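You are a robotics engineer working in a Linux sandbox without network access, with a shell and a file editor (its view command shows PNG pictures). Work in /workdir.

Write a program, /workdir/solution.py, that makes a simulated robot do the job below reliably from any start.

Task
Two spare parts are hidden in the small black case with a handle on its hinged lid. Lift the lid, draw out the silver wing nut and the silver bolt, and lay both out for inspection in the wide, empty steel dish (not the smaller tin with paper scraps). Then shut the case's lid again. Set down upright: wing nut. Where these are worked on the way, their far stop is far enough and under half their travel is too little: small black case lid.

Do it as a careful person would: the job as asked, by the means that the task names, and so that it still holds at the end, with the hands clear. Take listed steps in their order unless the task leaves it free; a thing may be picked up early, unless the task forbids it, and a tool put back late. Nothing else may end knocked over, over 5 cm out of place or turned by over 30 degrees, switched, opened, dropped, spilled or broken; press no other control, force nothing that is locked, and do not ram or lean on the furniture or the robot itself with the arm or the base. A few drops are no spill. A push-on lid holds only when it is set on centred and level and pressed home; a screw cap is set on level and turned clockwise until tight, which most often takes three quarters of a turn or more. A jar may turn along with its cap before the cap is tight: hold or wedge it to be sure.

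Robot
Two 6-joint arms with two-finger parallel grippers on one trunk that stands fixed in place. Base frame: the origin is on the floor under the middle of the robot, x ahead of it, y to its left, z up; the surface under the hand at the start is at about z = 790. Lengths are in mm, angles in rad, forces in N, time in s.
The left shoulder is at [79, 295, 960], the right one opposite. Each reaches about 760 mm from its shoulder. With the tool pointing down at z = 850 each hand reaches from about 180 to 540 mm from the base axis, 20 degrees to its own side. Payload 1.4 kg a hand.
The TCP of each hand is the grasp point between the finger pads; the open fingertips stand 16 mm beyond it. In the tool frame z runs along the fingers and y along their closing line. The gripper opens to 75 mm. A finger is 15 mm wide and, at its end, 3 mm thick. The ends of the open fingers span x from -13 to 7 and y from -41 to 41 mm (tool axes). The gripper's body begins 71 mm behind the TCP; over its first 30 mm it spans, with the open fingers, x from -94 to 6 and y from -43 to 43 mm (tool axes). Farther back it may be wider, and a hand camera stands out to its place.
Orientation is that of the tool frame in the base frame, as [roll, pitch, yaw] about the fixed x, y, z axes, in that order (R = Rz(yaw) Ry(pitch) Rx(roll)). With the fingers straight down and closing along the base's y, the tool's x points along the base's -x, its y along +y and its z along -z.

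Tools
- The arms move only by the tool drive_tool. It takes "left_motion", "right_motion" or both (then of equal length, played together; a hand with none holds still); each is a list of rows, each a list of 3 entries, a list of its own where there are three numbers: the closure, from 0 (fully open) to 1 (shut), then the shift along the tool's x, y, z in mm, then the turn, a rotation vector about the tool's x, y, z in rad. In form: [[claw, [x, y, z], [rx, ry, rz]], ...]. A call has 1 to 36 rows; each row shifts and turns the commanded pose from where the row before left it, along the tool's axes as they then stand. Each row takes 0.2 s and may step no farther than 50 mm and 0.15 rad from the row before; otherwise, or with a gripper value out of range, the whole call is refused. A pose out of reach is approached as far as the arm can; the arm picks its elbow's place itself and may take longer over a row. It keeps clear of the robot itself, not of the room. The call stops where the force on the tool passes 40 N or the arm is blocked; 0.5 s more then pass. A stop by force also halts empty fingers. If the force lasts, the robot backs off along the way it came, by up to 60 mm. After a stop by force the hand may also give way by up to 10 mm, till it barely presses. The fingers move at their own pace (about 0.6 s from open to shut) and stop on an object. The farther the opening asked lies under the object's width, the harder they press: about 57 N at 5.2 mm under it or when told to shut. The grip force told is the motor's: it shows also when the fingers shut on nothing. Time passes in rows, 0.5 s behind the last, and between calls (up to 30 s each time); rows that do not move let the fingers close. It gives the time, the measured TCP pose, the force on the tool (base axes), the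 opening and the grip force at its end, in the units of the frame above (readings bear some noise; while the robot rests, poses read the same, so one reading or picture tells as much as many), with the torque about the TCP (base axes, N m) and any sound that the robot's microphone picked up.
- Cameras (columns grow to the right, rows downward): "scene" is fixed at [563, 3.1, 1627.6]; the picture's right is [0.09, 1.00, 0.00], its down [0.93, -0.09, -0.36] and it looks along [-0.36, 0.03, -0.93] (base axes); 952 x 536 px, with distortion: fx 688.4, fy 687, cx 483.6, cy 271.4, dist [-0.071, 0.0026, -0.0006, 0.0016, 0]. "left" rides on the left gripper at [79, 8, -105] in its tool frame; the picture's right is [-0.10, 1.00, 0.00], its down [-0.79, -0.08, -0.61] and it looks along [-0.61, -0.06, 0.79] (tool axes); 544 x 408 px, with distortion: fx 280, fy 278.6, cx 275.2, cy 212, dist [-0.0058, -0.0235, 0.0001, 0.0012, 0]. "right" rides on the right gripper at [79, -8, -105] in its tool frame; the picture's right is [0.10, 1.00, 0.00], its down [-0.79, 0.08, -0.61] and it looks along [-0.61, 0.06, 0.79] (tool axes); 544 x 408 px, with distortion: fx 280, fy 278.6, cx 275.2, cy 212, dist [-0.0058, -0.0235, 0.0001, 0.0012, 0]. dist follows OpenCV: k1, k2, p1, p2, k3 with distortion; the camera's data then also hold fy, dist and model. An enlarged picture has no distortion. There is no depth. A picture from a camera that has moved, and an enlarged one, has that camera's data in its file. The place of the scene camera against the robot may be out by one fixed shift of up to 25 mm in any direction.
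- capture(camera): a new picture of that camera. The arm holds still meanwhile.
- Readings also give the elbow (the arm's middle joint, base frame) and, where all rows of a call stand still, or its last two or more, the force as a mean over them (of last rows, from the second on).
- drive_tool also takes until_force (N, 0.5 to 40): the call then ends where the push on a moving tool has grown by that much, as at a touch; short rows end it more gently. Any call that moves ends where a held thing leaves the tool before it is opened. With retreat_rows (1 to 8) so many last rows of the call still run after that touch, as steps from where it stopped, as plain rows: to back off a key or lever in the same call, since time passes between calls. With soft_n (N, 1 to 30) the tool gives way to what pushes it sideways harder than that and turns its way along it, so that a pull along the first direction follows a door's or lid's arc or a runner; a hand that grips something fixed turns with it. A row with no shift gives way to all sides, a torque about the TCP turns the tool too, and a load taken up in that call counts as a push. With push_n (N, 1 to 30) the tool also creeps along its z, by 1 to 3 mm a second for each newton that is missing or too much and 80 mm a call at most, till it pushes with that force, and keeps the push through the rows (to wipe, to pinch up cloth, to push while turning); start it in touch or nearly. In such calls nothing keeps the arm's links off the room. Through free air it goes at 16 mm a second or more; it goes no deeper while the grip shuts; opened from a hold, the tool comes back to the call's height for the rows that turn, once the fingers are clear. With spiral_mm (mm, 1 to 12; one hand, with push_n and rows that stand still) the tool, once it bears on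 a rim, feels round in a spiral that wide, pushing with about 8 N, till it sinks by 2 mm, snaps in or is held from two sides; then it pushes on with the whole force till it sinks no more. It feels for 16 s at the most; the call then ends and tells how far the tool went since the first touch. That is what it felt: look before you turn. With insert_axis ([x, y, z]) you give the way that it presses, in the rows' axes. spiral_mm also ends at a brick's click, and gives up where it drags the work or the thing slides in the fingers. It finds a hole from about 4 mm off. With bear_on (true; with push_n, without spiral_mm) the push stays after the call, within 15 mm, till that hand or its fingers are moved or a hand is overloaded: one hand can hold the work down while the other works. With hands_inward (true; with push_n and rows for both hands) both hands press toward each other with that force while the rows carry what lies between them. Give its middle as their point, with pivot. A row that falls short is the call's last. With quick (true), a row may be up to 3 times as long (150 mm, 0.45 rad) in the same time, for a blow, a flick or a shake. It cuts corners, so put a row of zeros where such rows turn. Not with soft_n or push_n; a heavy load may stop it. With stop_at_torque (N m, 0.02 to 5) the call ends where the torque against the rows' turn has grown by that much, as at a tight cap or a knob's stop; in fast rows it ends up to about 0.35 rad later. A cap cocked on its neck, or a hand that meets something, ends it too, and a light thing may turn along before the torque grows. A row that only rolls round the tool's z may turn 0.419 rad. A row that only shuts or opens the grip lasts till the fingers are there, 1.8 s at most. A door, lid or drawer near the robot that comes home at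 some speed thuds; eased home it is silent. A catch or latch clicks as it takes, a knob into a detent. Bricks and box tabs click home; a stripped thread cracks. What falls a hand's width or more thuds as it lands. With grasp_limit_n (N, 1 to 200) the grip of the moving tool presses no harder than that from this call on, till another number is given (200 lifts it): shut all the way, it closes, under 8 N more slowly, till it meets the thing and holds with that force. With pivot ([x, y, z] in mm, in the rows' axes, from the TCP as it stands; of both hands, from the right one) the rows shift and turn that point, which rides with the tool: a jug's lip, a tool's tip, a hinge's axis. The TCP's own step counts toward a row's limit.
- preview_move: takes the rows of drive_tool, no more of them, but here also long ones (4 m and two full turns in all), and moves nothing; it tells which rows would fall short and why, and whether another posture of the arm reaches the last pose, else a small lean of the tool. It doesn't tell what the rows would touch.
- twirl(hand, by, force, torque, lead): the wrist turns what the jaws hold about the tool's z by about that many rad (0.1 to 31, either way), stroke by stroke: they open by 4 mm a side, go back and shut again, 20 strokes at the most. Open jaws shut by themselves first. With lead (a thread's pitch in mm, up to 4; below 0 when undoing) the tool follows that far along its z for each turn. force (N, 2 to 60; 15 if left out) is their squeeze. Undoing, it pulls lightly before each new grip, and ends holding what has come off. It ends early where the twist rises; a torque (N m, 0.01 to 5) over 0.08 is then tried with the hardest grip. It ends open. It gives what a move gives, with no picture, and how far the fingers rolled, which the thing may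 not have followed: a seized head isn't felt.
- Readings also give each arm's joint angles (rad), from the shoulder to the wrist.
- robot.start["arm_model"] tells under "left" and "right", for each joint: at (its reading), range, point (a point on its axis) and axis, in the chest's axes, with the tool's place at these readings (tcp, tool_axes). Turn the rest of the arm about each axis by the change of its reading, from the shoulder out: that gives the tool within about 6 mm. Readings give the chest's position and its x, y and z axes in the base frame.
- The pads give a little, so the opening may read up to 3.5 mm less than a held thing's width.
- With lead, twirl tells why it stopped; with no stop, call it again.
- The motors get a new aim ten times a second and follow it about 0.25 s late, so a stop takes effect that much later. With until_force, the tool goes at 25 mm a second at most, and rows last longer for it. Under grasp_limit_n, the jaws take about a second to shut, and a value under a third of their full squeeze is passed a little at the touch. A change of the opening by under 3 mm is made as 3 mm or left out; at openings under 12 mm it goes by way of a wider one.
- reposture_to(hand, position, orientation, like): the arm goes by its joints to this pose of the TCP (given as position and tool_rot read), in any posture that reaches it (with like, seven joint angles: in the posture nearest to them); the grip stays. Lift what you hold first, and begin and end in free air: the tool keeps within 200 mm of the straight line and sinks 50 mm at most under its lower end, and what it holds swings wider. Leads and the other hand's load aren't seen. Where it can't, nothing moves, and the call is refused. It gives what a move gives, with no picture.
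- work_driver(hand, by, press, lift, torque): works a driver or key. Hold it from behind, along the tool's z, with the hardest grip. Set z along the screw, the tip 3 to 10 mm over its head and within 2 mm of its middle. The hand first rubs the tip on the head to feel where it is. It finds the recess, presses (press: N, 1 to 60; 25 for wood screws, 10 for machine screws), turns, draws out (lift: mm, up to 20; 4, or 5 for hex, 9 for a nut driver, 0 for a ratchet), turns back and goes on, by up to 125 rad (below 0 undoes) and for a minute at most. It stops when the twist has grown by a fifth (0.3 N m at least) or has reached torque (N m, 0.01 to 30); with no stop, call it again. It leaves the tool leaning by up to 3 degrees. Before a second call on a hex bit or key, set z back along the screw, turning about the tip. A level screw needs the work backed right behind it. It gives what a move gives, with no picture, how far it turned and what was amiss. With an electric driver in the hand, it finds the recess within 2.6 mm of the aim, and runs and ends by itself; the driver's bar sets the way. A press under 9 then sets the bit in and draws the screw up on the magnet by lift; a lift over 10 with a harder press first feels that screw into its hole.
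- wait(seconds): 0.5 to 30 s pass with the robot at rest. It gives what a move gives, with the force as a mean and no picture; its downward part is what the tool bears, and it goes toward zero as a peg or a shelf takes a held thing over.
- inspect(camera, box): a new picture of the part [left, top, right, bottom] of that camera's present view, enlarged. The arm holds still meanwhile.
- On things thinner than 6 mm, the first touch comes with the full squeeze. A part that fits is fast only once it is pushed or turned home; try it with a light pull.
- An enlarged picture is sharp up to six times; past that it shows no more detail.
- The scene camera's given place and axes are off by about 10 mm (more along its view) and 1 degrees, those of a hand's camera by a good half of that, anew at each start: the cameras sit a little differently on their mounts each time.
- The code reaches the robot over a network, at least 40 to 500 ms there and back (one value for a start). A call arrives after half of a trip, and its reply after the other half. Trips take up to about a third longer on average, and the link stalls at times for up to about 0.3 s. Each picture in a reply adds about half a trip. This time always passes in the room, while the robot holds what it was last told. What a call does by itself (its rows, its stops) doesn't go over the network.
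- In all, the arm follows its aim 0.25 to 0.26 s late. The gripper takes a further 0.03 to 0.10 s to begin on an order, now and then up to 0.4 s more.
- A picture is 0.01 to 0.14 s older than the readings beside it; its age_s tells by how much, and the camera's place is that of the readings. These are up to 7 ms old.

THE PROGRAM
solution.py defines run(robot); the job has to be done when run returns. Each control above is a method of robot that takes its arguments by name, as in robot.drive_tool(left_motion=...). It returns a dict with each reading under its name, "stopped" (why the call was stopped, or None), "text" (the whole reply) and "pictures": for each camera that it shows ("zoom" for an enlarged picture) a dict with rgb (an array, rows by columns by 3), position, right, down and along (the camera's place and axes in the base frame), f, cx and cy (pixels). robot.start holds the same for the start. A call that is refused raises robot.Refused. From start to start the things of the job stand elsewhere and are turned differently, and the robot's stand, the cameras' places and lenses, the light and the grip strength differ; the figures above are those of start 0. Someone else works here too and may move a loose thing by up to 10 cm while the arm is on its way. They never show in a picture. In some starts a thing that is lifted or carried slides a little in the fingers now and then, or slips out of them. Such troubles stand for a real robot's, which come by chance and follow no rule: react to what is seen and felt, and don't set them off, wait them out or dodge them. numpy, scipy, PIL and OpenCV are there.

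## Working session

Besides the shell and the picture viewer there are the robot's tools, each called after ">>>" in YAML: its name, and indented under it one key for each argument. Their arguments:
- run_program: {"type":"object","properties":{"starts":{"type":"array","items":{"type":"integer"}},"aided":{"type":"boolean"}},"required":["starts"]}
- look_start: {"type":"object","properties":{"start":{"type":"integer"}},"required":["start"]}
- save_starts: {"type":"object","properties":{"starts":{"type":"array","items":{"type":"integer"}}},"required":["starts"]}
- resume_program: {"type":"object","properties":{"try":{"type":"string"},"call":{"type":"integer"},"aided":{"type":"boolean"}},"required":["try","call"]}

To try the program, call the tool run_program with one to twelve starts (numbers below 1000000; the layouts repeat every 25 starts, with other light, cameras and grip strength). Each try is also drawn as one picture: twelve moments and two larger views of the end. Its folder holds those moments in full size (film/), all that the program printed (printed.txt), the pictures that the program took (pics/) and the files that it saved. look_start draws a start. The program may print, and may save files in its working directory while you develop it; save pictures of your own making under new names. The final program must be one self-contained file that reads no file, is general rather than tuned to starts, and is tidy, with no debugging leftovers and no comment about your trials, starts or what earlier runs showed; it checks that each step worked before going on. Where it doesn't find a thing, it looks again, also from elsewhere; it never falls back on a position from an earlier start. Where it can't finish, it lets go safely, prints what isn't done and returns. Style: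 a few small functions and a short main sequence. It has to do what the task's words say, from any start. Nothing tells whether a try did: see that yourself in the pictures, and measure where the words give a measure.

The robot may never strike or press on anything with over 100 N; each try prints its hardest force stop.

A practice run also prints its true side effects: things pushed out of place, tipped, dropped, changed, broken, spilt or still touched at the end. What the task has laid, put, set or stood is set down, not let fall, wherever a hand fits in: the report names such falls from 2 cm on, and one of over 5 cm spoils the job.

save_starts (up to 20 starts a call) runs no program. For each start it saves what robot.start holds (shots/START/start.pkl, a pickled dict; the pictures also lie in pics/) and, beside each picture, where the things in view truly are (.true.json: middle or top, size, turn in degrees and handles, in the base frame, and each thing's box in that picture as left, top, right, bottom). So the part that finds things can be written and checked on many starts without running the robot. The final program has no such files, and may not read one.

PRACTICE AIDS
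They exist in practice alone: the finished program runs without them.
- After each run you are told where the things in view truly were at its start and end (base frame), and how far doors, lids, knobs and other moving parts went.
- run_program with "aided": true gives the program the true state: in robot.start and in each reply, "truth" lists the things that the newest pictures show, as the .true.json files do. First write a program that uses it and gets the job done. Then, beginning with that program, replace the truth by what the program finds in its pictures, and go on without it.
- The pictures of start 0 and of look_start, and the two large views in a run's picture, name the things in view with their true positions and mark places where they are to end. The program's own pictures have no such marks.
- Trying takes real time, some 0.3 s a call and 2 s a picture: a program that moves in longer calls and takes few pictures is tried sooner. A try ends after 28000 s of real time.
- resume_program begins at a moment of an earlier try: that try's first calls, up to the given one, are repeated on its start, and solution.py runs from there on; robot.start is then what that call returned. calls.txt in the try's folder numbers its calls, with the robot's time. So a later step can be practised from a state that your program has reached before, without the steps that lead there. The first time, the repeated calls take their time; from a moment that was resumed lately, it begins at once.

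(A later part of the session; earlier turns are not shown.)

```bash
cd /workdir && for r in 042_start62 042_start33 042_start60; do echo == $r; grep -v "^  table\|^> view\|^> survey\|^> locate\|  dish \|part bolt\|^  case" runs/$r/log.txt | sed "s/('bolt', [^)]*), //; s/, ('bolt', [^)]*)//" | cut -c1-190 | grep -A15 "^grasp.*(0, \(9.5\|10\), " | grep -v "None 0\.[0-4]\|^> \|24 [12] \| 8 [12] "; done
```

```text
== 042_start62
grasp wing nut left (0, 9.5, 3) [180.   5.  90.] [380. 200.] 2
  descent 13.9/20.5(2) 5.3/11.9(2) 2.8/9.2(3) 0.3/6.1(2) -2.2/4.0(1) -4.7/0.9(2) -7.2/-1.1(2) -9.7/-2.6(2) -12.2/-2.7(5) -14.7/-2.8(4)
  touch -2.9 reading [0.2 0.1 2.7]
  part wing nut table 11 2 0.72 [409.8  53.2 793. ] 1 2
  miss 1.9 0.8
   [call 81 stopped: stopped in row 1 (left hand): the held thing left the tool; the commanded pose is now the measured one]
   truth [('wing nut', [389.0, 37.0, 802.0], 85.0, 50, [781.0, 823.0])]
Trouble: the left arm was stopped: stopped in row 1 (left hand): the held thing left the tool; the commanded pose is now the measured one.
grasp wing nut left (0, 9.5, 3) [180.   5.  90.] [380. 100.] 2
   [call 85 heard: thud, thud, thud, thud]
grasp wing nut left (0, 9.5, 3) [180.   5.  90.] [380. 100.] 2
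   truth [('wing nut', [546.0, 1252.0, 10.0], 118.0, 0, [0.0, 19.0])]
Trouble: the wing nut is not where it was.
  part wing nut case 14 None 0.5 [438.2 105.2 792.8] -46 2
== 042_start33
grasp wing nut right (0, 10, 6) [180.  32.  90.] [ 304.9 -213.3] 0
  descent 13.3/18.5(1) 6.8/12.6(3) 3.7/8.8(1) 1.2/7.2(2) -1.3/3.7(1) -3.8/2.3(1) -6.3/0.5(4) -8.8/0.5(4) -11.3/0.4(6)
  touch 0.1 reading [-0.9 -0.4  0.1]
  miss -2.0 0.1
  grip 36.2
  lifted 36.2
   truth [('wing nut', [408.0, -53.0, 848.0], 7.0, 89, [840.0, 856.0])]
  descent 14.0/16.9(1) 8.0/10.8(2) 5.5/9.0(1) 3.0/5.7(1) 0.5/3.6(1) -2.0/1.2(2) -4.5/-0.7(1) -7.0/-0.8(3) -9.5/-1.2(5)
  touched -1.2 [-1.3 -0.6  0.6] 36.2
  part wing nut dish 18 None 0.69 [ 308.  -213.3  802.2] 176 0
   truth [('wing nut', [319.0, -189.0, 814.0], -7.0, 0, [804.0, 823.0])]
--
grasp wing nut left (0, 10, 6) [-180.  -22.  -90.] [300. -80.] 0
  descent 20.4/22.1(2) 10.3/12.7(1) 7.1/9.6(1) 4.6/6.7(3) 2.1/4.6(2) -0.4/1.5(2) -2.9/-1.2(2) -5.4/-1.4(5) -7.9/-1.6(6)
  touch -1.7 reading [-0.2  0.3  1.7]
  part wing nut table 10 1 0.47 [294.3 175.6 789.5] -20 1
  miss 1.1 -0.3
  grip 36.5
  lifted 36.5
   truth [('wing nut', [309.0, 211.0, 855.0], 163.0, 90, [848.0, 862.0])]
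  descent 14.7/16.8(3) 8.7/11.9(3) 6.2/8.9(0) 3.7/6.7(2) 1.2/4.1(3) -1.3/1.5(2) -3.8/-0.6(2) -6.3/-2.0(2) -8.8/-2.2(4) -11.3/-2.4(9)
  touched -2.4 [1.2 0.7 2.5] 36.2
  part wing nut table 18 None 0.64 [306.7 -82.7 788.4] -166 0
   truth [('wing nut', [310.0, -50.0, 800.0], 23.0, 0, [790.0, 809.0])]
--
grasp wing nut right (0, 9.5, 3) [-180.  -33.  -90.] [400. -60.] 0
  descent 11.9/18.4(2) 5.5/11.8(1) 3.0/9.0(2) 0.5/6.1(1) -2.0/5.9(2) -4.5/5.6(4) -7.0/5.6(4) -9.5/5.2(6)
  touch 4.9 reading [ 2.8  0.7 -4.5]
  part wing nut table 13 2 0.7 [301.7   3.3 796.7] 64 2
  miss 0.4 -1.6
  grip 0.0
   truth [('wing nut', [341.0, 25.0, 796.0], 100.0, 90, [790.0, 802.0])]
Trouble: the fingers did not shut on the wing nut.
  part wing nut table 42 None 0.67 [327.8  -7.3 791.5] -82 1
  part wing nut table 14 None 0.68 [327.9  -7.1 791.5] -82 1
LOCATED ('table', [-67.0, -80.0, 2.0], -82, 1) truth [-63. -75. -12.] 100.0 90
grasp wing nut right (0, 0, 6) [-172.     5.     0.7] [340. -60.] 1
grasp wing nut right (0, 0, 6) [-172.     5.     0.7] [ 420. -120.] 1
--
grasp wing nut right (0, 10, 6) [180.  32.  90.] [ 305.8 -212.8] 0
  descent 16.3/22.5(1) 5.8/11.5(2) 3.3/9.5(2) 0.8/6.6(2) -1.7/4.5(1) -4.2/1.1(1) -6.7/0.8(3) -9.2/0.6(4)
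  touch 0.3 reading [-0.8  0.4 -0.2]
  miss -1.9 -0.4
  grip 36.5
   [call 492 stopped: stopped in row 6 (right hand): the held thing left the tool; the commanded pose is now the measured one]
   truth [('wing nut', [442.0, -69.0, 795.0], 20.0, 114, [786.0, 805.0])]
Trouble: the right arm was stopped: stopped in row 6 (right hand): the held thing left the tool; the commanded pose is now the measured one.
  part wing nut table 42 None 0.59 [427.2 -97.2 790.4] 22 2
  part wing nut table 14 None 0.61 [426.8 -97.  790.1] 22 2
LOCATED ('table', [31.0, -170.0, 0.0], 22, 2) truth [  38. -169.  -13.] 20.0 114
grasp wing nut right (0, 9.5, 3) [180.   5. -90.] [300. -60.] 2
  descent 17.1/21.2(1) 7.9/14.0(1) 3.3/10.6(2) 0.8/6.9(1) -1.7/4.6(1) -4.2/1.7(2) -6.7/1.7(2) -9.2/1.5(6)
  touch 1.2 reading [-0.4  0.4 -1.5]
  part wing nut table 9 2 0.72 [433.3 -92.9 791.2] 22 2
  miss -1.3 -1.0
  grip 36.2
  lifted 36.2
   truth [('wing nut', [437.0, -72.0, 847.0], 24.0, 112, [837.0, 857.0])]
  descent 13.4/17.3(1) 7.4/10.5(1) 4.9/9.3(2) 2.4/6.1(2) -0.1/3.7(2) -2.6/2.4(4) -5.1/2.4(4)
  touched 2.4 [ 0.1  0.1 -2.4] 36.2
  part wing nut table 18 None 0.7 [299.2 -60.  790.4] 44 2
   truth [('wing nut', [307.0, -35.0, 795.0], 42.0, 114, [786.0, 805.0])]
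grasp wing nut right (0, 9.5, 3) [-180.  -33.  -90.] [280. -60.] 0
  descent 22.0/24.5(-0) 9.5/13.5(1) 5.4/8.6(1) 2.9/7.6(3) 0.4/7.4(4) -2.1/7.1(5) -4.6/6.6(8)
  touch 6.6 reading [ 3.5 -0.  -5.7]
  part wing nut table 15 2 0.62 [303.1 -58.8 797.3] 45 2
  miss 0.5 -1.4
   [call 556 stopped: stopped in row 1 (right hand): the held thing left the tool; the commanded pose is now the measured one]
   truth [('wing nut', [338.0, -71.0, 800.0], -81.0, 0, [790.0, 809.0])]
Trouble: the right arm was stopped: stopped in row 1 (right hand): the held thing left the tool; the commanded pose is now the measured one.
grasp wing nut right (0, 9.5, 3) [-180.  -33.  -90.] [280. -60.] 0
grasp wing nut right (0, 9.5, 3) [-180.  -33.  -90.] [300. -40.] 0
   truth [('wing nut', [338.0, -71.0, 800.0], -81.0, 0, [790.0, 809.0])]
Trouble: the wing nut is not where it was.
  part wing nut table 42 None 0.55 [329.3 -98.2 789.9] 102 0
  part wing nut table 14 None 0.57 [328.9 -98.6 789.8] -75 0
LOCATED ('table', [-66.0, -171.0, -0.0], -75, 0) truth [ -66. -171.   -8.] -81.0 0
grasp wing nut right (0, 0, 5) [172.   -5.    0.7] [ 305.9 -212.7] 0
  part wing nut table 24 0 0.62 [327.2 -95.6 790.1] -80 0
  part wing nut table 8 0 0.54 [328.1 -93.6 790.2] -83 0
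  descent 16.4/20.9(2) 7.6/12.9(2) 4.2/9.9(0) 1.7/7.6(2) -0.8/7.1(3) -3.3/6.7(4) -5.8/6.5(6) -8.3/6.1(7)
  touch 4.3 reading [-0.2 -0.5 -6.3]
  part wing nut table 12 0 0.6 [330.4 -95.2 794.7] -80 0
  miss -2.5 -0.5
== 042_start60
grasp wing nut right (0, 9.5, 3) [180.   5.  90.] [340.  20.] 2
  descent 16.9/21.6(2) 7.3/12.9(2) 3.9/9.7(1) 1.4/7.0(2) -1.1/2.8(1) -3.6/-0.2(1) -6.1/-1.2(3) -8.6/-1.3(5) -11.1/-1.4(5)
  touch -1.5 reading [ 0.2 -0.4  1.4]
  part wing nut dish 10 2 0.6 [ 382.3 -115.5  803.2] 126 2
  miss 0.7 -0.5
  grip 36.3
  lifted 36.3
   truth [('wing nut', [373.0, -116.0, 850.0], -53.0, 112, [840.0, 859.0])]
  descent 13.5/18.1(2) 7.4/11.0(1) 4.9/9.2(1) 2.4/7.7(1) -0.1/4.7(2) -2.6/1.7(0) -5.1/1.5(3) -7.6/1.3(4)
  touched 1.3 [-0.2  0.2 -1.3] 36.3
  part wing nut table 18 None 0.64 [340.8  20.4 791.7] 60 2
   truth [('wing nut', [335.0, 25.0, 795.0], -118.0, 114, [786.0, 805.0])]
grasp wing nut right (0, 9.5, 3) [-180.  -33.  -90.] [340.  20.] 0
  descent 17.9/21.8(1) 8.1/12.4(2) 5.2/9.3(1) 2.7/6.8(1) 0.2/3.6(2) -2.3/1.9(2) -4.8/1.7(4) -7.3/1.5(5)
  touch 1.5 reading [ 1.   0.4 -1.1]
  part wing nut table 9 2 0.64 [337.   15.2 793.7] 57 2
  miss -0.9 0.2
  grip 36.3
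  lifted 36.3
   truth [('wing nut', [336.0, 26.0, 843.0], -120.0, 113, [833.0, 853.0])]
  descent 15.1/17.1(2) 9.1/9.6(2) 6.6/6.8(2) 4.1/4.4(2) 1.6/4.1(3) -0.9/4.1(2) -3.4/4.0(3)
  touched 4.0 [-4.6  2.  -0.3] 36.3
  part wing nut table 18 None 0.73 [343.5  25.3 793.8] -95 0
   truth [('wing nut', [346.0, 24.0, 800.0], 97.0, 0, [790.0, 809.0])]
```

```bash
cd /workdir && wc -l src/*.py && cat dev/build.sh && cat src/job.py
```

```text
  183 src/arm.py
  117 src/case.py
   68 src/dish.py
   42 src/fingers.py
   13 src/head.py
  514 src/job.py
   72 src/motion.py
  113 src/parts.py
  233 src/plan.py
   30 src/table.py
  170 src/vision.py
 1555 total
#!/bin/bash
# build.sh [probe]: with no argument the final file; 'spy' the final file with recording
cd /workdir
parts=""; for f in head motion vision fingers arm case dish table parts plan job; do [ -f src/$f.py ] && parts="$parts src/$f.py"; done
python3 - "$1" $parts <<'PY'
import sys
s="\n\n\n".join(open(f).read().strip("\n") for f in sys.argv[2:])+"\n"
if sys.argv[1]: s+=open('dev/hook.py').read()+''.join(open('dev/%s.py'%n).read() for n in sys.argv[1].split(','))
open('solution.py','w').write(s); compile(s,'solution.py','exec'); print(len(s.splitlines()),'lines')
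PY
# ---------------------------------------------------------------- the job

PARK = {"left": tool_at((200, 450, 990)), "right": tool_at((200, -450, 990))}
PARTS = NUT, BOLT
FAINT = 0.38  # the least score of a part that is seen where it was expected
PATIENCE = 16  # troubles after which steps are no longer tried over and over


class Lookout:
    """Moves the hands about and keeps the bench up to date with what the cameras show."""

    def __init__(self, robot):
        self.robot, self.bench = robot, Bench()
        self.arms = [Arm(robot, side) for side in PARK]
        self.left, self.load, self.first_edges, self.troubles = self.arms[0], None, None, 0
        self.last_place = {}

    def move(self, arm, goal, opening=None):
        points, part = hand_points(max(arm.asked, opening or 0)), None
        if self.load and self.load.arm is arm:
            part = self.load.part
            points = np.vstack([points, apply(self.load.grasp.held, part.points)])
        known = self.bench.case is not None and self.bench.dish is not None
        arm.go(*(self.bench.route(arm, goal, points, part) if known else [goal]), opening=opening)

    def park(self, but=None):
        for arm in self.arms:
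            if arm is not but and np.linalg.norm((arm.aim - PARK[arm.side])[:3, 3]) > 50:
                self.move(arm, PARK[arm.side])

    def travel(self, arm, goal, opening=None):
        """Move one hand to a pose by a free way, with the other one parked."""
        self.park(but=arm)
        self.move(arm, goal, opening)

    def scene(self):
        return View(self.robot.capture(camera="scene")["pictures"]["scene"])

    def wide_views(self):
        """Pictures of the whole bench, from ever new places."""
        if not self.load:
            self.park()
            yield self.scene()
        for arm, share in product([self.load.arm] if self.load else self.arms, (0.1, 0.9, 0.5)):
            self.travel(arm, arm.facing(np.array([330, share * arm.chain.points[0][1], TABLE + 190])))
            yield self.scene()
            yield arm.look()

    def survey(self):
        """Find the case and the dish afresh."""
        missing = {"dish"} if self.load else {"case", "dish"}
        for view in self.wide_views():
            case, dish = search_case(view), search_dish(view)
            if case:
                self.bench.update("case", level(case.frame, TABLE))
                self.bench.lid = case.lid
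                missing.discard("case")
            if dish is not None:
                self.bench.update("dish", level(dish, TABLE))
                missing.discard("dish")
            if not missing:
                break
        else:
            raise Trouble(f"the {missing.pop()} is not to be seen")
        if not self.load:
            self.park()
            edges = table_edges(view if view.tool is None else self.scene())
            self.first_edges = edges if self.first_edges is None else self.first_edges
            self.bench.free = free_spots(edges, self.bench.case, self.bench.dish)
            for arm in self.arms:
                arm.has_bearings = False

    def adopt(self, arm, holder, frame):
        """Note where a hand sees the case or the dish; its height, and at first its place, set the arm right."""
        way = (getattr(self.bench, holder) - frame)[:3, 3]
        if arm.has_bearings or np.linalg.norm(way[:2]) > 60:
            way[:2] = 0
        arm.rebase(way)
        self.bench.update(holder, shift(*way) @ frame)

    def spot_case(self, arm, least=0.7, **search):
        """Where a hand sees the case; the angle of its lid is noted."""
        fit = read_case(arm.look(), self.bench.case, **search)
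        print('  case', arm.side, round(fit.share, 2), round(fit.lid), (fit.frame - self.bench.case)[:3, 3])
        if fit.share < least:
            raise Trouble("the case is not where it was")
        self.bench.lid = fit.lid
        return fit.frame

    def see_case(self, arm, **search):
        self.adopt(arm, "case", self.spot_case(arm, **search))

    def see_dish(self, arm):
        frame, share = fit_dish(arm.look(), self.bench.dish, 48, 8 if arm.has_bearings else 20)
        print('  dish', arm.side, round(share, 2), (frame - self.bench.dish)[:3, 3])
        if share < 0.72:
            raise Trouble("the dish is not where it was")
        self.adopt(arm, "dish", frame)

    def view_case(self):
        """Look down on the whole case with the left hand, once more if it did not stand as expected."""
        arm = self.left
        for _ in range(3):
            views = [tool_at((0, 25 + 2.2 * lean, 155), -90, -18) @ turn("y", -lean) for lean in (0, 10, 20, 30, 40)]
            view = views[arm.easiest(self.bench.case @ views)]
            self.travel(arm, self.bench.case @ view, OPEN)
            self.see_case(arm, search=48, yaws=(-8, 0, 8))
            if np.linalg.norm((self.bench.case @ view - arm.aim)[:3, 3]) < 20:
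                break

    def looking_down(self, arms, point):
        """An arm and a pose that bring a hand camera over a point, from another side after each trouble."""
        arms = sorted(arms, key=lambda arm: np.linalg.norm(point - arm.chain.points[0]))
        for back, arm, swing in product((0, 50, 110), arms, ((0, 35, -35)[self.troubles % 3], 0)):
            place = np.r_[point[:2] - back * arm.outward(point), TABLE + 135]
            goal = arm.facing(place, 5 + back / 4) @ turn("z", swing)
            if arm.reaches(goal, room=0.08) and self.bench.clearance(apply(goal, hand_points(OPEN))) > 12:
                return arm, goal
        return None

    def view_dish(self, arms=None):
        goal = self.looking_down(arms or self.arms, self.bench.dish[:3, 3])
        if not goal:
            raise Trouble("no hand gets over the dish")
        self.travel(*goal, OPEN)
        self.see_dish(goal[0])
        return goal[0]

    def take_bearings(self, arm):
        if arm is self.left and not arm.has_bearings:
            self.view_case()
        elif not arm.has_bearings:
            self.view_dish([arm])

    def match(self, arm, part, ground, reach, depth=2.0, rest=None):
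        """Look closely for a part around the origin of a surface's frame; returns a score and how it lies."""
        view, holder = arm.zoom(ground[:3, 3] + (0, 0, 8), 0.7 * reach + part.radius + 7), self.bench.holder(ground)
        if holder != "table":
            view.clear = view.clear * view.cover(self.bench.mouth(holder))
        for body in self.bench.bodies(but=part, holders=holder == "table"):
            view.hide(body)
        spot, found, score = find_part(view, part, ground, reach, depth, rest)
        print('  part', part.name, holder, round(reach), rest, round(score, 2), spot[:3, 3], round(heading(spot)), found)
        in_wall = holder == "case" and self.bench.beside_case(apply(spot @ part.rests[found], part.points)).max() > 7
        return 0 if in_wall else score, Lying(spot, found)

    def see_again(self, arm, part, spot, reach, depth=2.0):
        """Correct where a part lies by a close look around a spot; tells whether it was seen there."""
        score, lying = self.match(arm, part, spot, reach, depth, self.bench.parts[part].rest)
        self.bench.parts[part] = lying if score > FAINT else Lying(spot, lying.rest)
        self.last_place[part] = self.bench.parts[part].spot
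        return score > FAINT

    def search(self, arm, part, grounds, reach, depth=2.0):
        """Look for a part around these places and once more at the best match; tells whether it is there."""
        self.bench.parts.pop(part, None)
        score, lying = max((self.match(arm, part, ground, reach, depth) for ground in grounds), key=lambda m: m[0])
        if reach > 20 and score > 0.28:
            score, lying = self.match(arm, part, lying.spot, 14, depth)
        if score > part.clear_match:
            self.bench.parts[part], self.last_place[part] = lying, lying.spot
        return part in self.bench.parts

    def last_holder(self, part):
        return self.bench.holder(self.last_place.get(part, self.bench.case))

    def search_holder(self, arm, holder, part=None):
        """Look in the case or the dish for a part and for what was last there; first for the plainer bolt."""
        floor = self.bench.floor(holder)
        grounds, reach = ([floor @ shift(y=y) for y in (-30, 30)], 32) if holder == "case" else ([floor], 54)
        wanted = [each for each in (BOLT, NUT) if each is part or self.last_holder(each) == holder]
        for each in wanted:
            self.bench.parts.pop(each, None)
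        for each in wanted:
            if not (self.load and each is self.load.part):
                self.search(arm, each, grounds, reach)

    def likely_places(self, part):
        """The place where a part was last, then those where the table no longer looks as it did at first."""
        yield self.places_around(part)[0]
        self.park()
        view = self.scene()
        for body in self.bench.bodies():
            view.hide(body, 6)
        yield from new_things(self.first_edges, table_edges(view))

    def places_around(self, part):
        """Places on the table at and all round the one where a part was last, the nearest first."""
        last = self.last_place.get(part, self.bench.case)[:2, 3]
        return [shift(*last + way, TABLE) for way in sorted(product((0, -80, 80), repeat=2), key=np.linalg.norm)]

    def search_table(self, part, places):
        for place in places:
            print('  table place', place[:3, 3])
            view = self.bench.holder(place) == "table" and self.looking_down(self.arms, place[:3, 3])
            if view:
                self.take_bearings(view[0])
                self.travel(*view, OPEN)
                if self.search(view[0], part, [place], 42, 3.0):
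                    return


class Job(Lookout):
    """The steps of the job."""

    def __init__(self, robot):
        super().__init__(robot)
        self.set_down, self.lean, self.drift, self.unsure = set(), 0, np.zeros(3), True
        self.mishaps = Trouble, robot.Refused

    # -- the lid

    def on_lid(self, point, angle, pitch, back=0.0):
        tool = tool_at(apply(lid_frame(angle), point), -90, pitch)
        return self.bench.case @ tool @ turn("y", -self.lean) @ shift(z=-back)

    def at_handle(self, angle, back=3.0):
        """The hand reaches in flat; what the arm reads differently in that posture fades as the lid rises."""
        return shift(*self.drift * max(0, 1 - angle / 55)) @ self.on_lid(HANDLE, angle, -55 + 0.57 * angle, back)

    def over_handle(self, angle):
        """Where the fingers leave the handle of the raised lid without brushing the lid."""
        return self.at_handle(angle, 68) @ shift(y=8) @ turn("x", -12)

    def view_lid(self):
        """Look at the case, choose how far the hand leans along the lid to reach all of its arc, and tell its angle."""
        self.view_case()
        leans, arcs = (15, 22, 30, 8, 0, 38), []
        for self.lean in leans:
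            arcs.append([self.at_handle(0, 50), self.at_handle(82), self.over_handle(82), self.on_lid(LID_EDGE, 100, -20, 42)])
        self.lean = leans[self.left.easiest(arcs)]
        return self.bench.lid

    def lead_handle(self, angles, backs=3.0):
        """Lead the handle along its arc between half shut fingers: a pinch would drag the light case along."""
        self.left.go(*[self.at_handle(angle, back) for angle, back in np.broadcast(angles, backs)], step=8)

    def raise_by_handle(self):
        arm = self.left
        self.travel(arm, self.at_handle(0, 50), 30)
        self.drift = apply(self.spot_case(arm, least=0.8), HANDLE) - apply(self.bench.case, HANDLE)
        if self.bench.lid > 10:
            return
        arm.approach(self.at_handle(0, 20), self.at_handle(0, -4))
        if np.linalg.norm((self.at_handle(0, -4) - arm.tool)[:3, 3]) > 12:
            raise Trouble("the fingers do not get round the handle")
        arm.go(opening=16)
        self.lead_handle(np.linspace(5, 55, 11), np.linspace(-3, 4, 11))
        self.see_case(arm, lids=[range(38, 66, 4)])
        top = next((a for a in range(82, 70, -2) if arm.reaches(self.at_handle(a), self.over_handle(a))), 70)
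        self.lead_handle(np.linspace(60, top, 6))
        arm.go(opening=22)
        arm.go(self.at_handle(top, 15), self.over_handle(top), step=12)
        self.bench.lid = top - 5

    def lower_by_handle(self):
        arm, angle = self.left, self.bench.lid
        self.travel(arm, self.over_handle(angle), 26)
        arm.go(self.at_handle(angle, 20), self.at_handle(angle), step=12)
        arm.go(opening=16)
        self.lead_handle(np.r_[np.arange(angle, 22, -5), 19, 17, np.arange(15, -2, -0.5)])
        arm.go(opening=30)
        arm.go(self.at_handle(0, 50), step=15)
        self.bench.lid = 0

    def swing_by_edge(self, goal):
        """Straddle the raised lid's free edge and lead it to an angle."""
        arm = self.left
        self.travel(arm, self.on_lid(LID_EDGE, self.bench.lid, -20, 42), 46)
        self.see_case(arm)
        angle = self.bench.lid
        if angle < 40:
            return
        lead = shift(y=14 if goal > angle else -16)
        arm.go(self.on_lid(LID_EDGE, angle, -20), step=15)
        arm.go(self.on_lid(LID_EDGE, goal, -20) @ lead, step=8)
        arm.go(self.on_lid(LID_EDGE, goal, -20), self.on_lid(LID_EDGE, goal, -20, 42), step=12)
        self.bench.lid = goal

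    def open_lid(self):
        for _ in range(3):
            if self.view_lid() > 95:
                return
            if self.bench.lid < 20:
                self.raise_by_handle()
            self.swing_by_edge(100)
        raise Trouble("the lid does not stay open")

    def shut_lid(self):
        for _ in range(5):
            if self.view_lid() < 5:
                return
            if self.bench.lid > 84:
                self.swing_by_edge(75)
            else:
                self.lower_by_handle()
        raise Trouble("the lid does not shut")

    # -- the parts

    def locate(self, part):
        """Look for a part in the case, in the dish and on the table, first where it was last."""
        self.set_down.discard(part)
        last = self.last_holder(part)
        for where in sorted(("dish", "table", "case", "around"), key=lambda where: where != last):
            if where == "case" and (last == "case" or self.bench.lid > 20):
                self.open_lid()
                self.search_holder(self.left, where, part)
            if where == "dish":
                self.search_holder(self.view_dish(), where, part)
            if where in ("table", "around"):
                self.search_table(part, self.likely_places(part) if where == "table" else self.places_around(part)[1:])
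            if part in self.bench.parts:
                return
        raise Trouble(f"the {part.name} is not to be seen")

    def see_holder(self, arm, holder):
        if holder == "case":
            self.see_case(arm, least=0.55, lids=[[self.bench.lid], [0]])
        if holder == "dish":
            self.see_dish(arm)

    def straddle(self, arm, part, grasp):
        """From just above a part, lower the open fingers to both sides of it until they are seen well placed."""
        hold, parts = grasp.hold, self.bench.parts
        self.see_again(arm, part, parts[part].spot, 8)
        for _ in range(4):
            goal, height = parts[part].spot @ grasp.tool, 0.0
            arm.settle(above(goal, LOW))
            if hold.rise:
                arm.sink(goal, (18, 12, 6, 0))
            else:
                arm.touch_down(goal)
                height = min(apply(inv(parts[part].spot), arm.fingertips())[:, 2].min(), 12)
            print('  touch', round(height, 1), 'reading', (inv(goal) @ arm.tool)[:3, 3])
            self.see_again(arm, part, parts[part].spot @ shift(z=height), 8 + min(abs(height), 10), 0.7)
            spot = parts[part].spot
            along = (inv(spot @ grasp.tool) @ arm.tool)[0, 3]
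            across = apply(inv(arm.tool) @ spot, hold.point)[1]
            print('  miss', round(along, 1), round(across, 1))
            if abs(along) < hold.slack and abs(across) < (hold.opening - hold.width) / 2:
                return
            arm.go(above(arm.aim, LOW + 16), step=12)
        raise Trouble(f"the fingers do not get round the {part.name}")

    def pick(self, move):
        arm, part, grasp = move[:3]
        spot = self.bench.parts[part].spot
        holder = self.bench.holder(spot)
        self.travel(arm, hover(spot @ grasp.tool), grasp.hold.opening)
        self.see_holder(arm, holder)
        if not self.see_again(arm, part, self.bench.parts[part].spot, 24, 3.0):
            del self.bench.parts[part]
            raise Trouble(f"the {part.name} is not where it was")
        goal = self.bench.parts[part].spot @ grasp.tool
        if self.bench.clearance(apply(goal, hand_points(grasp.hold.opening)), part, holder) < -4:
            raise Trouble(f"the {part.name} has been moved")
        arm.approach(hover(goal), above(goal, LOW + 12), above(goal, LOW))
        self.straddle(arm, part, grasp)
        if not grasp.hold.rise:
            arm.ease()
        arm.go(opening=0)
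        print('  grip', arm.opening)
        del self.bench.parts[part]
        if not grasp.hold.width / 2 - 0.8 < arm.opening < grasp.hold.width + 0.6:
            arm.go(opening=grasp.hold.opening)
            raise Trouble(f"the fingers did not shut on the {part.name}")
        self.load = move
        arm.go(above(arm.aim, LOW + 10), hover(arm.aim), step=12)
        print('  lifted', arm.opening)

    def carry(self):
        """Bring the held part over the place where it is to be set down, and note that place."""
        arm, part, grasp, planned = self.load
        for place in (planned, None, None):
            self.bench.parts.pop(part, None)
            place = (place or self.bench.gain(arm, part, grasp) or self.bench.relay(self.arms, arm, part, grasp)
                     or self.bench.any_place(arm, part, grasp))
            if not place:
                raise Trouble(f"there is no place for the {part.name}")
            self.travel(arm, hover(place.spot @ setting_down(part, grasp, place.rest)))
            self.bench.parts[part] = place
            self.see_holder(arm, self.bench.holder(place.spot))
            if apart(self.bench.parts[part].spot, place.spot) < 25:
                break
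            self.search_holder(arm, "dish")

    def place(self):
        arm, part, grasp = self.load[:3]
        self.carry()
        spot, rest = self.bench.parts.pop(part)
        goal = spot @ setting_down(part, grasp, rest)
        arm.approach(above(goal, LOW + 12), above(goal, LOW))
        height = arm.touch_down(goal)
        print('  touched', round(height, 1), (inv(goal) @ arm.tool)[:3, 3], arm.opening)
        if height > 20 or arm.opening < 0.4:
            raise Trouble(f"the {part.name} did not come down on its place")
        self.release()
        if not self.search(arm, part, [spot], 18, 3.0):
            raise Trouble(f"the {part.name} is not where it was set down")
        self.set_down.add(part)

    def release(self):
        """Ease the push on the part that has been set down, open the fingers and raise them."""
        arm, grasp = self.load.arm, self.load.grasp
        arm.ease()
        arm.go(opening=max(grasp.hold.opening, 27))
        self.last_place[self.load.part], self.load = arm.tool, None
        arm.go(above(arm.aim, LOW), hover(arm.aim), step=12)

    def laid_out(self, part):
        lying = self.bench.parts.get(part)
        return bool(lying) and lying.rest == UPRIGHT and self.bench.holder(lying.spot) == "dish"

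    def lay_out(self, part):
        """Bring a part into the dish; one that has fallen in is taken up and set down properly."""
        for _ in range(14):
            if self.load:
                self.place()
            if part not in self.bench.parts:
                self.locate(part)
            if self.laid_out(part) and part in self.set_down:
                return
            if self.bench.holder(self.bench.parts[part].spot) == "case" and self.bench.lid < 95:
                self.open_lid()
            move = self.bench.next_move(self.arms, part)
            if not move and self.laid_out(part):
                return
            if not move:
                del self.bench.parts[part]
                raise Trouble(f"no hand can take the {part.name} where it lies")
            print('grasp', part.name, move.arm.side, move.grasp.hold.point, np.degrees(Rot.from_matrix(move.grasp.tool[:3, :3]).as_euler('xyz')), move.place.spot[:2, 3], move.place.rest)
            if move.arm.has_bearings:
                self.pick(move)
            else:
                self.take_bearings(move.arm)
        raise Trouble(f"the {part.name} does not get into the dish")

    def review(self):
        """Look once more at what lies in the dish."""
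        arm = self.view_dish()
        for part in filter(self.laid_out, PARTS):
            if not self.search(arm, part, [self.bench.parts[part].spot], 14):
                self.search_holder(arm, "dish")

    def fill_dish(self):
        """Lay out both parts, and again whichever is then not seen to lie as it should."""
        for _ in range(3):
            for part in PARTS:
                if not self.persist(self.lay_out, part) and self.load:
                    self.let_go()
            self.persist(self.review)
            if all(map(self.laid_out, PARTS)) or self.troubles >= PATIENCE:
                return

    # -- when something goes wrong

    def draw_clear(self):
        """Note a lost part and raise the hands out of the case or the dish, or off the lid."""
        self.load = self.load and self.load._replace(place=None)
        if self.load and self.load.arm.opening < 0.4:
            self.last_place[self.load.part] = self.load.arm.tool
            self.bench.parts.pop(self.load.part, None)
            self.load = None
        for arm in self.arms:
            with suppress(*self.mishaps):
                if arm.aim[2, 3] < CARRY:
                    arm.go(hover(arm.aim), step=12)
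                elif arm.aim[2, 3] < TABLE + 135 and not self.load:
                    arm.go(arm.aim @ shift(z=-50), opening=max(arm.asked, 26), step=15)

    def let_go(self):
        """Lower a part that is still held until it rests on whatever is under it, and leave it there."""
        arm = self.load.arm
        free = arm.lag()[2, 3]
        with suppress(*self.mishaps):
            while arm.opening > 0.4 and arm.lag()[2, 3] > free - 10 and arm.aim[2, 3] > TABLE - 30:
                arm.go(above(arm.aim, -8))
        with suppress(*self.mishaps):
            self.release()

    def persist(self, step, *arguments):
        """Do a step; after each trouble look at the bench afresh and try again. Tells whether it got done."""
        for _ in range(8 if self.troubles < PATIENCE else 2):
            try:
                if self.unsure:
                    self.draw_clear()
                    self.survey()
                self.unsure = False
                step(*arguments)
                return True
            except self.mishaps as trouble:
                print(f"Trouble: {trouble}.")
                self.troubles, self.unsure = self.troubles + 1, True
        return False

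    def finish(self):
        """Take the hands away and tell what is not done."""
        with suppress(*self.mishaps):
            if self.unsure:
                self.draw_clear()
            self.park()
        undone = [f"the {part.name} is not laid out in the dish" for part in PARTS if not self.laid_out(part)]
        undone += ["the lid is not shut"] * bool(self.bench.lid > 5)
        print("Not done: " + "; ".join(undone) + "." if undone else "Done.")


def run(robot):
    job = Job(robot)
    for _ in range(2):  # the second round only looks, unless something is amiss
        job.fill_dish()
        if job.bench.lid > 5:
            job.persist(job.shut_lid)
    job.finish()
```

```bash
cd /workdir && cat src/head.py src/motion.py src/arm.py
```

```text
from collections import namedtuple
from contextlib import suppress
from functools import lru_cache, partial
from itertools import product

import cv2
import numpy as np
from numpy.linalg import inv
from scipy.ndimage import gaussian_filter1d
from scipy.spatial.transform import Rotation as Rot

TABLE = 790.0
OPEN = 75.0
# ---------------------------------------------------------------- poses

DOWN = np.diag([-1.0, 1.0, -1.0])


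def turn(axis, degrees):
    """Pose that turns about one axis."""
    return pose(rotation=Rot.from_euler(axis, degrees, degrees=True).as_matrix())


def pose(position=(0, 0, 0), rotation=np.eye(3)):
    T = np.eye(4)
    T[:3, :3], T[:3, 3] = rotation, position
    return T


def shift(x=0.0, y=0.0, z=0.0):
    return pose((x, y, z))


def twist(v):
    """Pose from a shift and a rotation vector."""
    return pose(v[:3], Rot.from_rotvec(v[3:6]).as_matrix())


def apply(T, points):
    """Points moved by a pose, or by each of several poses."""
    offset = T[:3, 3] if T.ndim == 2 else T[..., None, :3, 3]
    return np.asarray(points, float) @ np.swapaxes(T[..., :3, :3], -1, -2) + offset


def rotvec(R):
    return cv2.Rodrigues(np.ascontiguousarray(R))[0].ravel()


def heading(T):
    """Degrees by which a frame's x axis is turned about the vertical."""
    return float(np.degrees(np.arctan2(T[1, 0], T[0, 0])))


def apart(A, B):
    """Distance between two poses, with a radian counted as 100 mm."""
    return np.linalg.norm(A[:3, 3] - B[:3, 3]) + 100 * np.linalg.norm(rotvec(A[:3, :3].T @ B[:3, :3]))


def level(T, z):
    """A frame set upright at a height."""
    return shift(T[0, 3], T[1, 3], z) @ turn("z", heading(T))


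def tool_at(position, yaw=0.0, pitch=0.0):
    """Tool pointing down, turned by yaw about z, then leaned by pitch about y."""
    return pose(position) @ turn("y", pitch) @ turn("z", yaw) @ pose(rotation=DOWN)


def above(tool, height):
    """A tool pose raised along the plane of its finger pads."""
    up = np.array([0, 0, 1]) - tool[2, 1] * tool[:3, 1]
    return shift(*height * up / up[2]) @ tool


def between(A, B, step=30.0, angle=0.12):
    """Evenly spaced poses from behind A up to B."""
    way, spin = B[:3, 3] - A[:3, 3], Rot.from_matrix(A[:3, :3].T @ B[:3, :3]).as_rotvec()
    n = int(max(1, np.ceil(np.linalg.norm(way) / step), np.ceil(np.linalg.norm(spin) / angle)))
    return [pose(A[:3, 3] + way * k / n, A[:3, :3] @ Rot.from_rotvec(spin * k / n).as_matrix())
            for k in range(1, n + 1)]


def through(poses, step=30.0):
    """The poses with evenly spaced ones between them."""
    return [poses[0]] + [T for A, B in zip(poses, poses[1:]) for T in between(A, B, step)]
# ---------------------------------------------------------------- arms

class Trouble(Exception):
    """A step did not work out."""


class Chain:
    """Kinematics of one arm, to keep every command inside the joints' ranges."""

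    def __init__(self, start, side):
        model = start["arm_model"][side]
        chest = pose(start["chest position"], np.array(start["chest axes"]).T)
        used = [i for i, (low, high) in enumerate(model["range"]) if high > low]
        axes = np.array(model["axis"])[used] @ chest[:3, :3].T
        self.axes = axes / np.linalg.norm(axes, axis=1)[:, None]
        self.points = apply(chest, model["point"])[used]
        self.zero = np.array(model["at"])[used]
        self.low, self.high = np.array(model["range"])[used].T
        self.tool = chest @ pose(model["tcp"], Rot.from_matrix(np.array(model["tool_axes"]).T).as_matrix())

    def forward(self, q):
        """Tool poses and Jacobians for rows of joint angles."""
        T, axes, points = np.tile(np.eye(4), (len(q), 1, 1)), [], []
        for axis, point, angles in zip(self.axes, self.points, (q - self.zero).T):
            axes.append(T[:, :3, :3] @ axis)
            points.append(T[:, :3, :3] @ point + T[:, :3, 3])
            R = Rot.from_rotvec(np.outer(angles, axis)).as_matrix()
            T[:, :3, 3] = points[-1] - T[:, :3, :3] @ R @ point
            T[:, :3, :3] = T[:, :3, :3] @ R
        T, axes = T @ self.tool, np.stack(axes, 1)
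        return T, np.concatenate([np.cross(axes, T[:, None, :3, 3] - np.stack(points, 1)), 200 * axes], 2)

    def room(self, goals, bent=False):
        """For each pose, the angle left to the nearest joint stop; negative where it is out of reach.

        With `bent`, an elbow near full stretch counts as being near a stop.
        """
        goals = np.reshape(goals, (-1, 4, 4))
        q = np.tile(self.zero, (len(goals), 1))
        for _ in range(16):
            T, J = self.forward(q)
            spin = Rot.from_matrix(goals[:, :3, :3] @ T[:, :3, :3].transpose(0, 2, 1)).as_rotvec()
            miss = np.c_[goals[:, :3, 3] - T[:, :3, 3], 200 * spin]
            step = np.linalg.solve(J @ J.transpose(0, 2, 1) + 25 * np.eye(6), J @ miss[..., None])[..., 0]
            q += step / np.maximum(1, 2 * np.abs(step).max(axis=1, keepdims=True))
        room = np.minimum(q - self.low, self.high - q).min(axis=1)
        if bent:
            room = np.minimum(room, 0.4 * (q[:, 2] - 0.55))
        return np.where(np.linalg.norm(miss, axis=1) < 1, room, -1.0)


class Arm:
    """One arm with its hand and hand camera."""

    def __init__(self, robot, side):
        self.robot, self.side, self.chain = robot, side, Chain(robot.start, side)
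        self.offset, self.has_bearings, self.barred = np.zeros(3), False, []
        self.note(robot.start)
        self.aim, self.asked = self.tool, OPEN
        self.calibrate(robot.start["pictures"][side])

    def note(self, reply):
        rotation = Rot.from_euler("xyz", reply[self.side + "_tool_rot"]).as_matrix()
        self.tool = pose(reply[self.side + "_position"] + self.offset, rotation)
        self.opening = reply[self.side + "_opening"]

    def rebase(self, way):
        """Correct the arm's idea of where it is by a shift."""
        self.offset, self.has_bearings = self.offset + way, True
        self.tool, self.aim, self.chain.tool = (shift(*way) @ T for T in (self.tool, self.aim, self.chain.tool))
        self.chain.points += way

    def calibrate(self, picture):
        self.lens = View(picture)
        self.lens.tool = self.tool
        self.mount, share = fit_mount(self.lens, self.opening)
        return share

    def outward(self, point):
        """Level direction from the shoulder to a point."""
        way = point[:2] - self.chain.points[0][:2]
        return way / np.linalg.norm(way)

    def facing(self, point, lean=15.0):
        """Tool at a point with its wrist straight, leaning outward."""
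        x, y = self.outward(point)
        return pose(point) @ turn("z", np.degrees(np.arctan2(y, x))) @ tool_at((0, 0, 0), 0, -lean)

    def reaches(self, *poses, room=0.04):
        return self.chain.room(poses).min() > room

    def easiest(self, choices):
        """Which of several poses, or lists of poses, is the first that the arm reaches with ease, else the best."""
        return int(np.argmax([min(self.chain.room(poses, bent=True).min(), 0.12) for poses in choices]))

    def go(self, *poses, opening=None, step=35.0):
        """Move through these poses, by at most `step` mm a row."""
        path = through([self.aim, *(poses or [self.aim])], step)
        if poses and not self.reaches(*path[1:], room=min(0.01, self.chain.room(self.aim)[0] - 0.01)):
            raise Trouble(f"the {self.side} arm does not reach {path[-1][:3, 3].round()}")
        self.asked = self.asked if opening is None else opening
        steps = [inv(A) @ B for A, B in zip(path, path[1:])]
        rows = [[1 - self.asked / OPEN, D[:3, 3].tolist(), rotvec(D[:3, :3]).tolist()] for D in steps]
        for first in range(0, len(rows), 36):
            reply = self.robot.drive_tool(**{self.side + "_motion": rows[first:first + 36]})
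            self.note(reply)
            if reply["stopped"] or "out of reach" in reply["text"]:
                self.halt(reply, path[-1])
        self.aim = path[-1]

    def halt(self, reply, goal):
        """Give up a move that was stopped or fell short, and command the tool to where it is."""
        self.aim = self.tool
        if not reply["stopped"]:
            self.barred.append(goal)
            position, rotation, joints = (reply[f"{self.side}_{key}"] for key in ("position", "tool_rot", "joint angles"))
            self.robot.reposture_to(hand=self.side, position=position, orientation=rotation, like=joints)
        raise Trouble(f"the {self.side} arm was stopped: {reply['stopped'] or 'out of reach'}")

    def lag(self):
        """The shift that makes up for how far the tool trails its command."""
        return shift(*(self.aim[:3, 3] - self.tool[:3, 3]))

    def approach(self, *poses):
        """Go through poses that lie in a line, each time making up for the lag on the way so far."""
        self.go(poses[0], step=20)
        for T in poses[1:]:
            self.go(self.lag() @ T, step=12)

    def settle(self, goal, within=1.0):
        """Bring the tool's reading to a pose, but for its height, against the joints' friction."""
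        for _ in range(5):
            self.go(self.lag() @ goal, step=12)
            miss = self.tool[:3, 3] - goal[:3, 3]
            if np.linalg.norm(miss * (1, 1, 0.3)) < within:
                return

    def sink(self, goal, heights):
        for height in heights:
            self.go(self.lag() @ above(goal, height), step=12)

    def touch_down(self, goal):
        """Lower the tool from just above a pose until it stops following; returns how far above the pose that is.

        The joints stick for a few mm in free air too, so the tool has to trail farther than it did there,
        and a stop well above the pose has to last longer.
        """
        free, reached = self.lag()[2, 3], [np.inf] * 4
        for height in np.r_[18, 12:-31:-2.5]:
            lag = self.lag()
            lag[2, 3] = free = min(free, lag[2, 3]) if height > 9 else free
            self.go(lag @ above(goal, height))
            reached.append(self.tool[2, 3] - goal[2, 3])
            steps, slip = (2, 1.5) if reached[-1] < 4.5 else (4, 2.5)
            if reached[-1 - steps] - reached[-1] < slip and self.lag()[2, 3] < free - 2.5:
                return reached[-1]
        raise Trouble("the hand felt no surface under it")

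    def ease(self):
        """Take the push off a surface that has been touched; the joints' friction keeps the tool where it is."""
        self.go(above(self.aim, -self.lag()[2, 3] - 1))

    def fingertips(self):
        return apply(self.tool, np.vstack([finger(self.opening, side, FINGER[2:6]) for side in (-1, 1)]))

    def view(self, picture):
        view = View(picture)
        view.tool, view.camera = self.tool, self.tool @ self.mount
        hide_hand(view, self.opening)
        return view

    def look(self):
        return self.view(self.robot.capture(camera=self.side)["pictures"][self.side])

    def zoom(self, point, half):
        """An enlarged picture that reaches this many mm around a point."""
        self.lens.camera = self.tool @ self.mount
        (u, v), pixels = self.lens.project(point), max(36.0, half * self.lens.scale(point))
        rows, columns = self.lens.grey.shape
        pixels = min(pixels, rows / 2)
        u, v = np.clip(u, pixels * 4 / 3, columns - pixels * 4 / 3), np.clip(v, pixels, rows - pixels)
        box = [int(u - pixels * 4 / 3), int(v - pixels), int(u + pixels * 4 / 3), int(v + pixels)]
        return self.view(self.robot.inspect(camera=self.side, box=box)["pictures"]["zoom"])
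```

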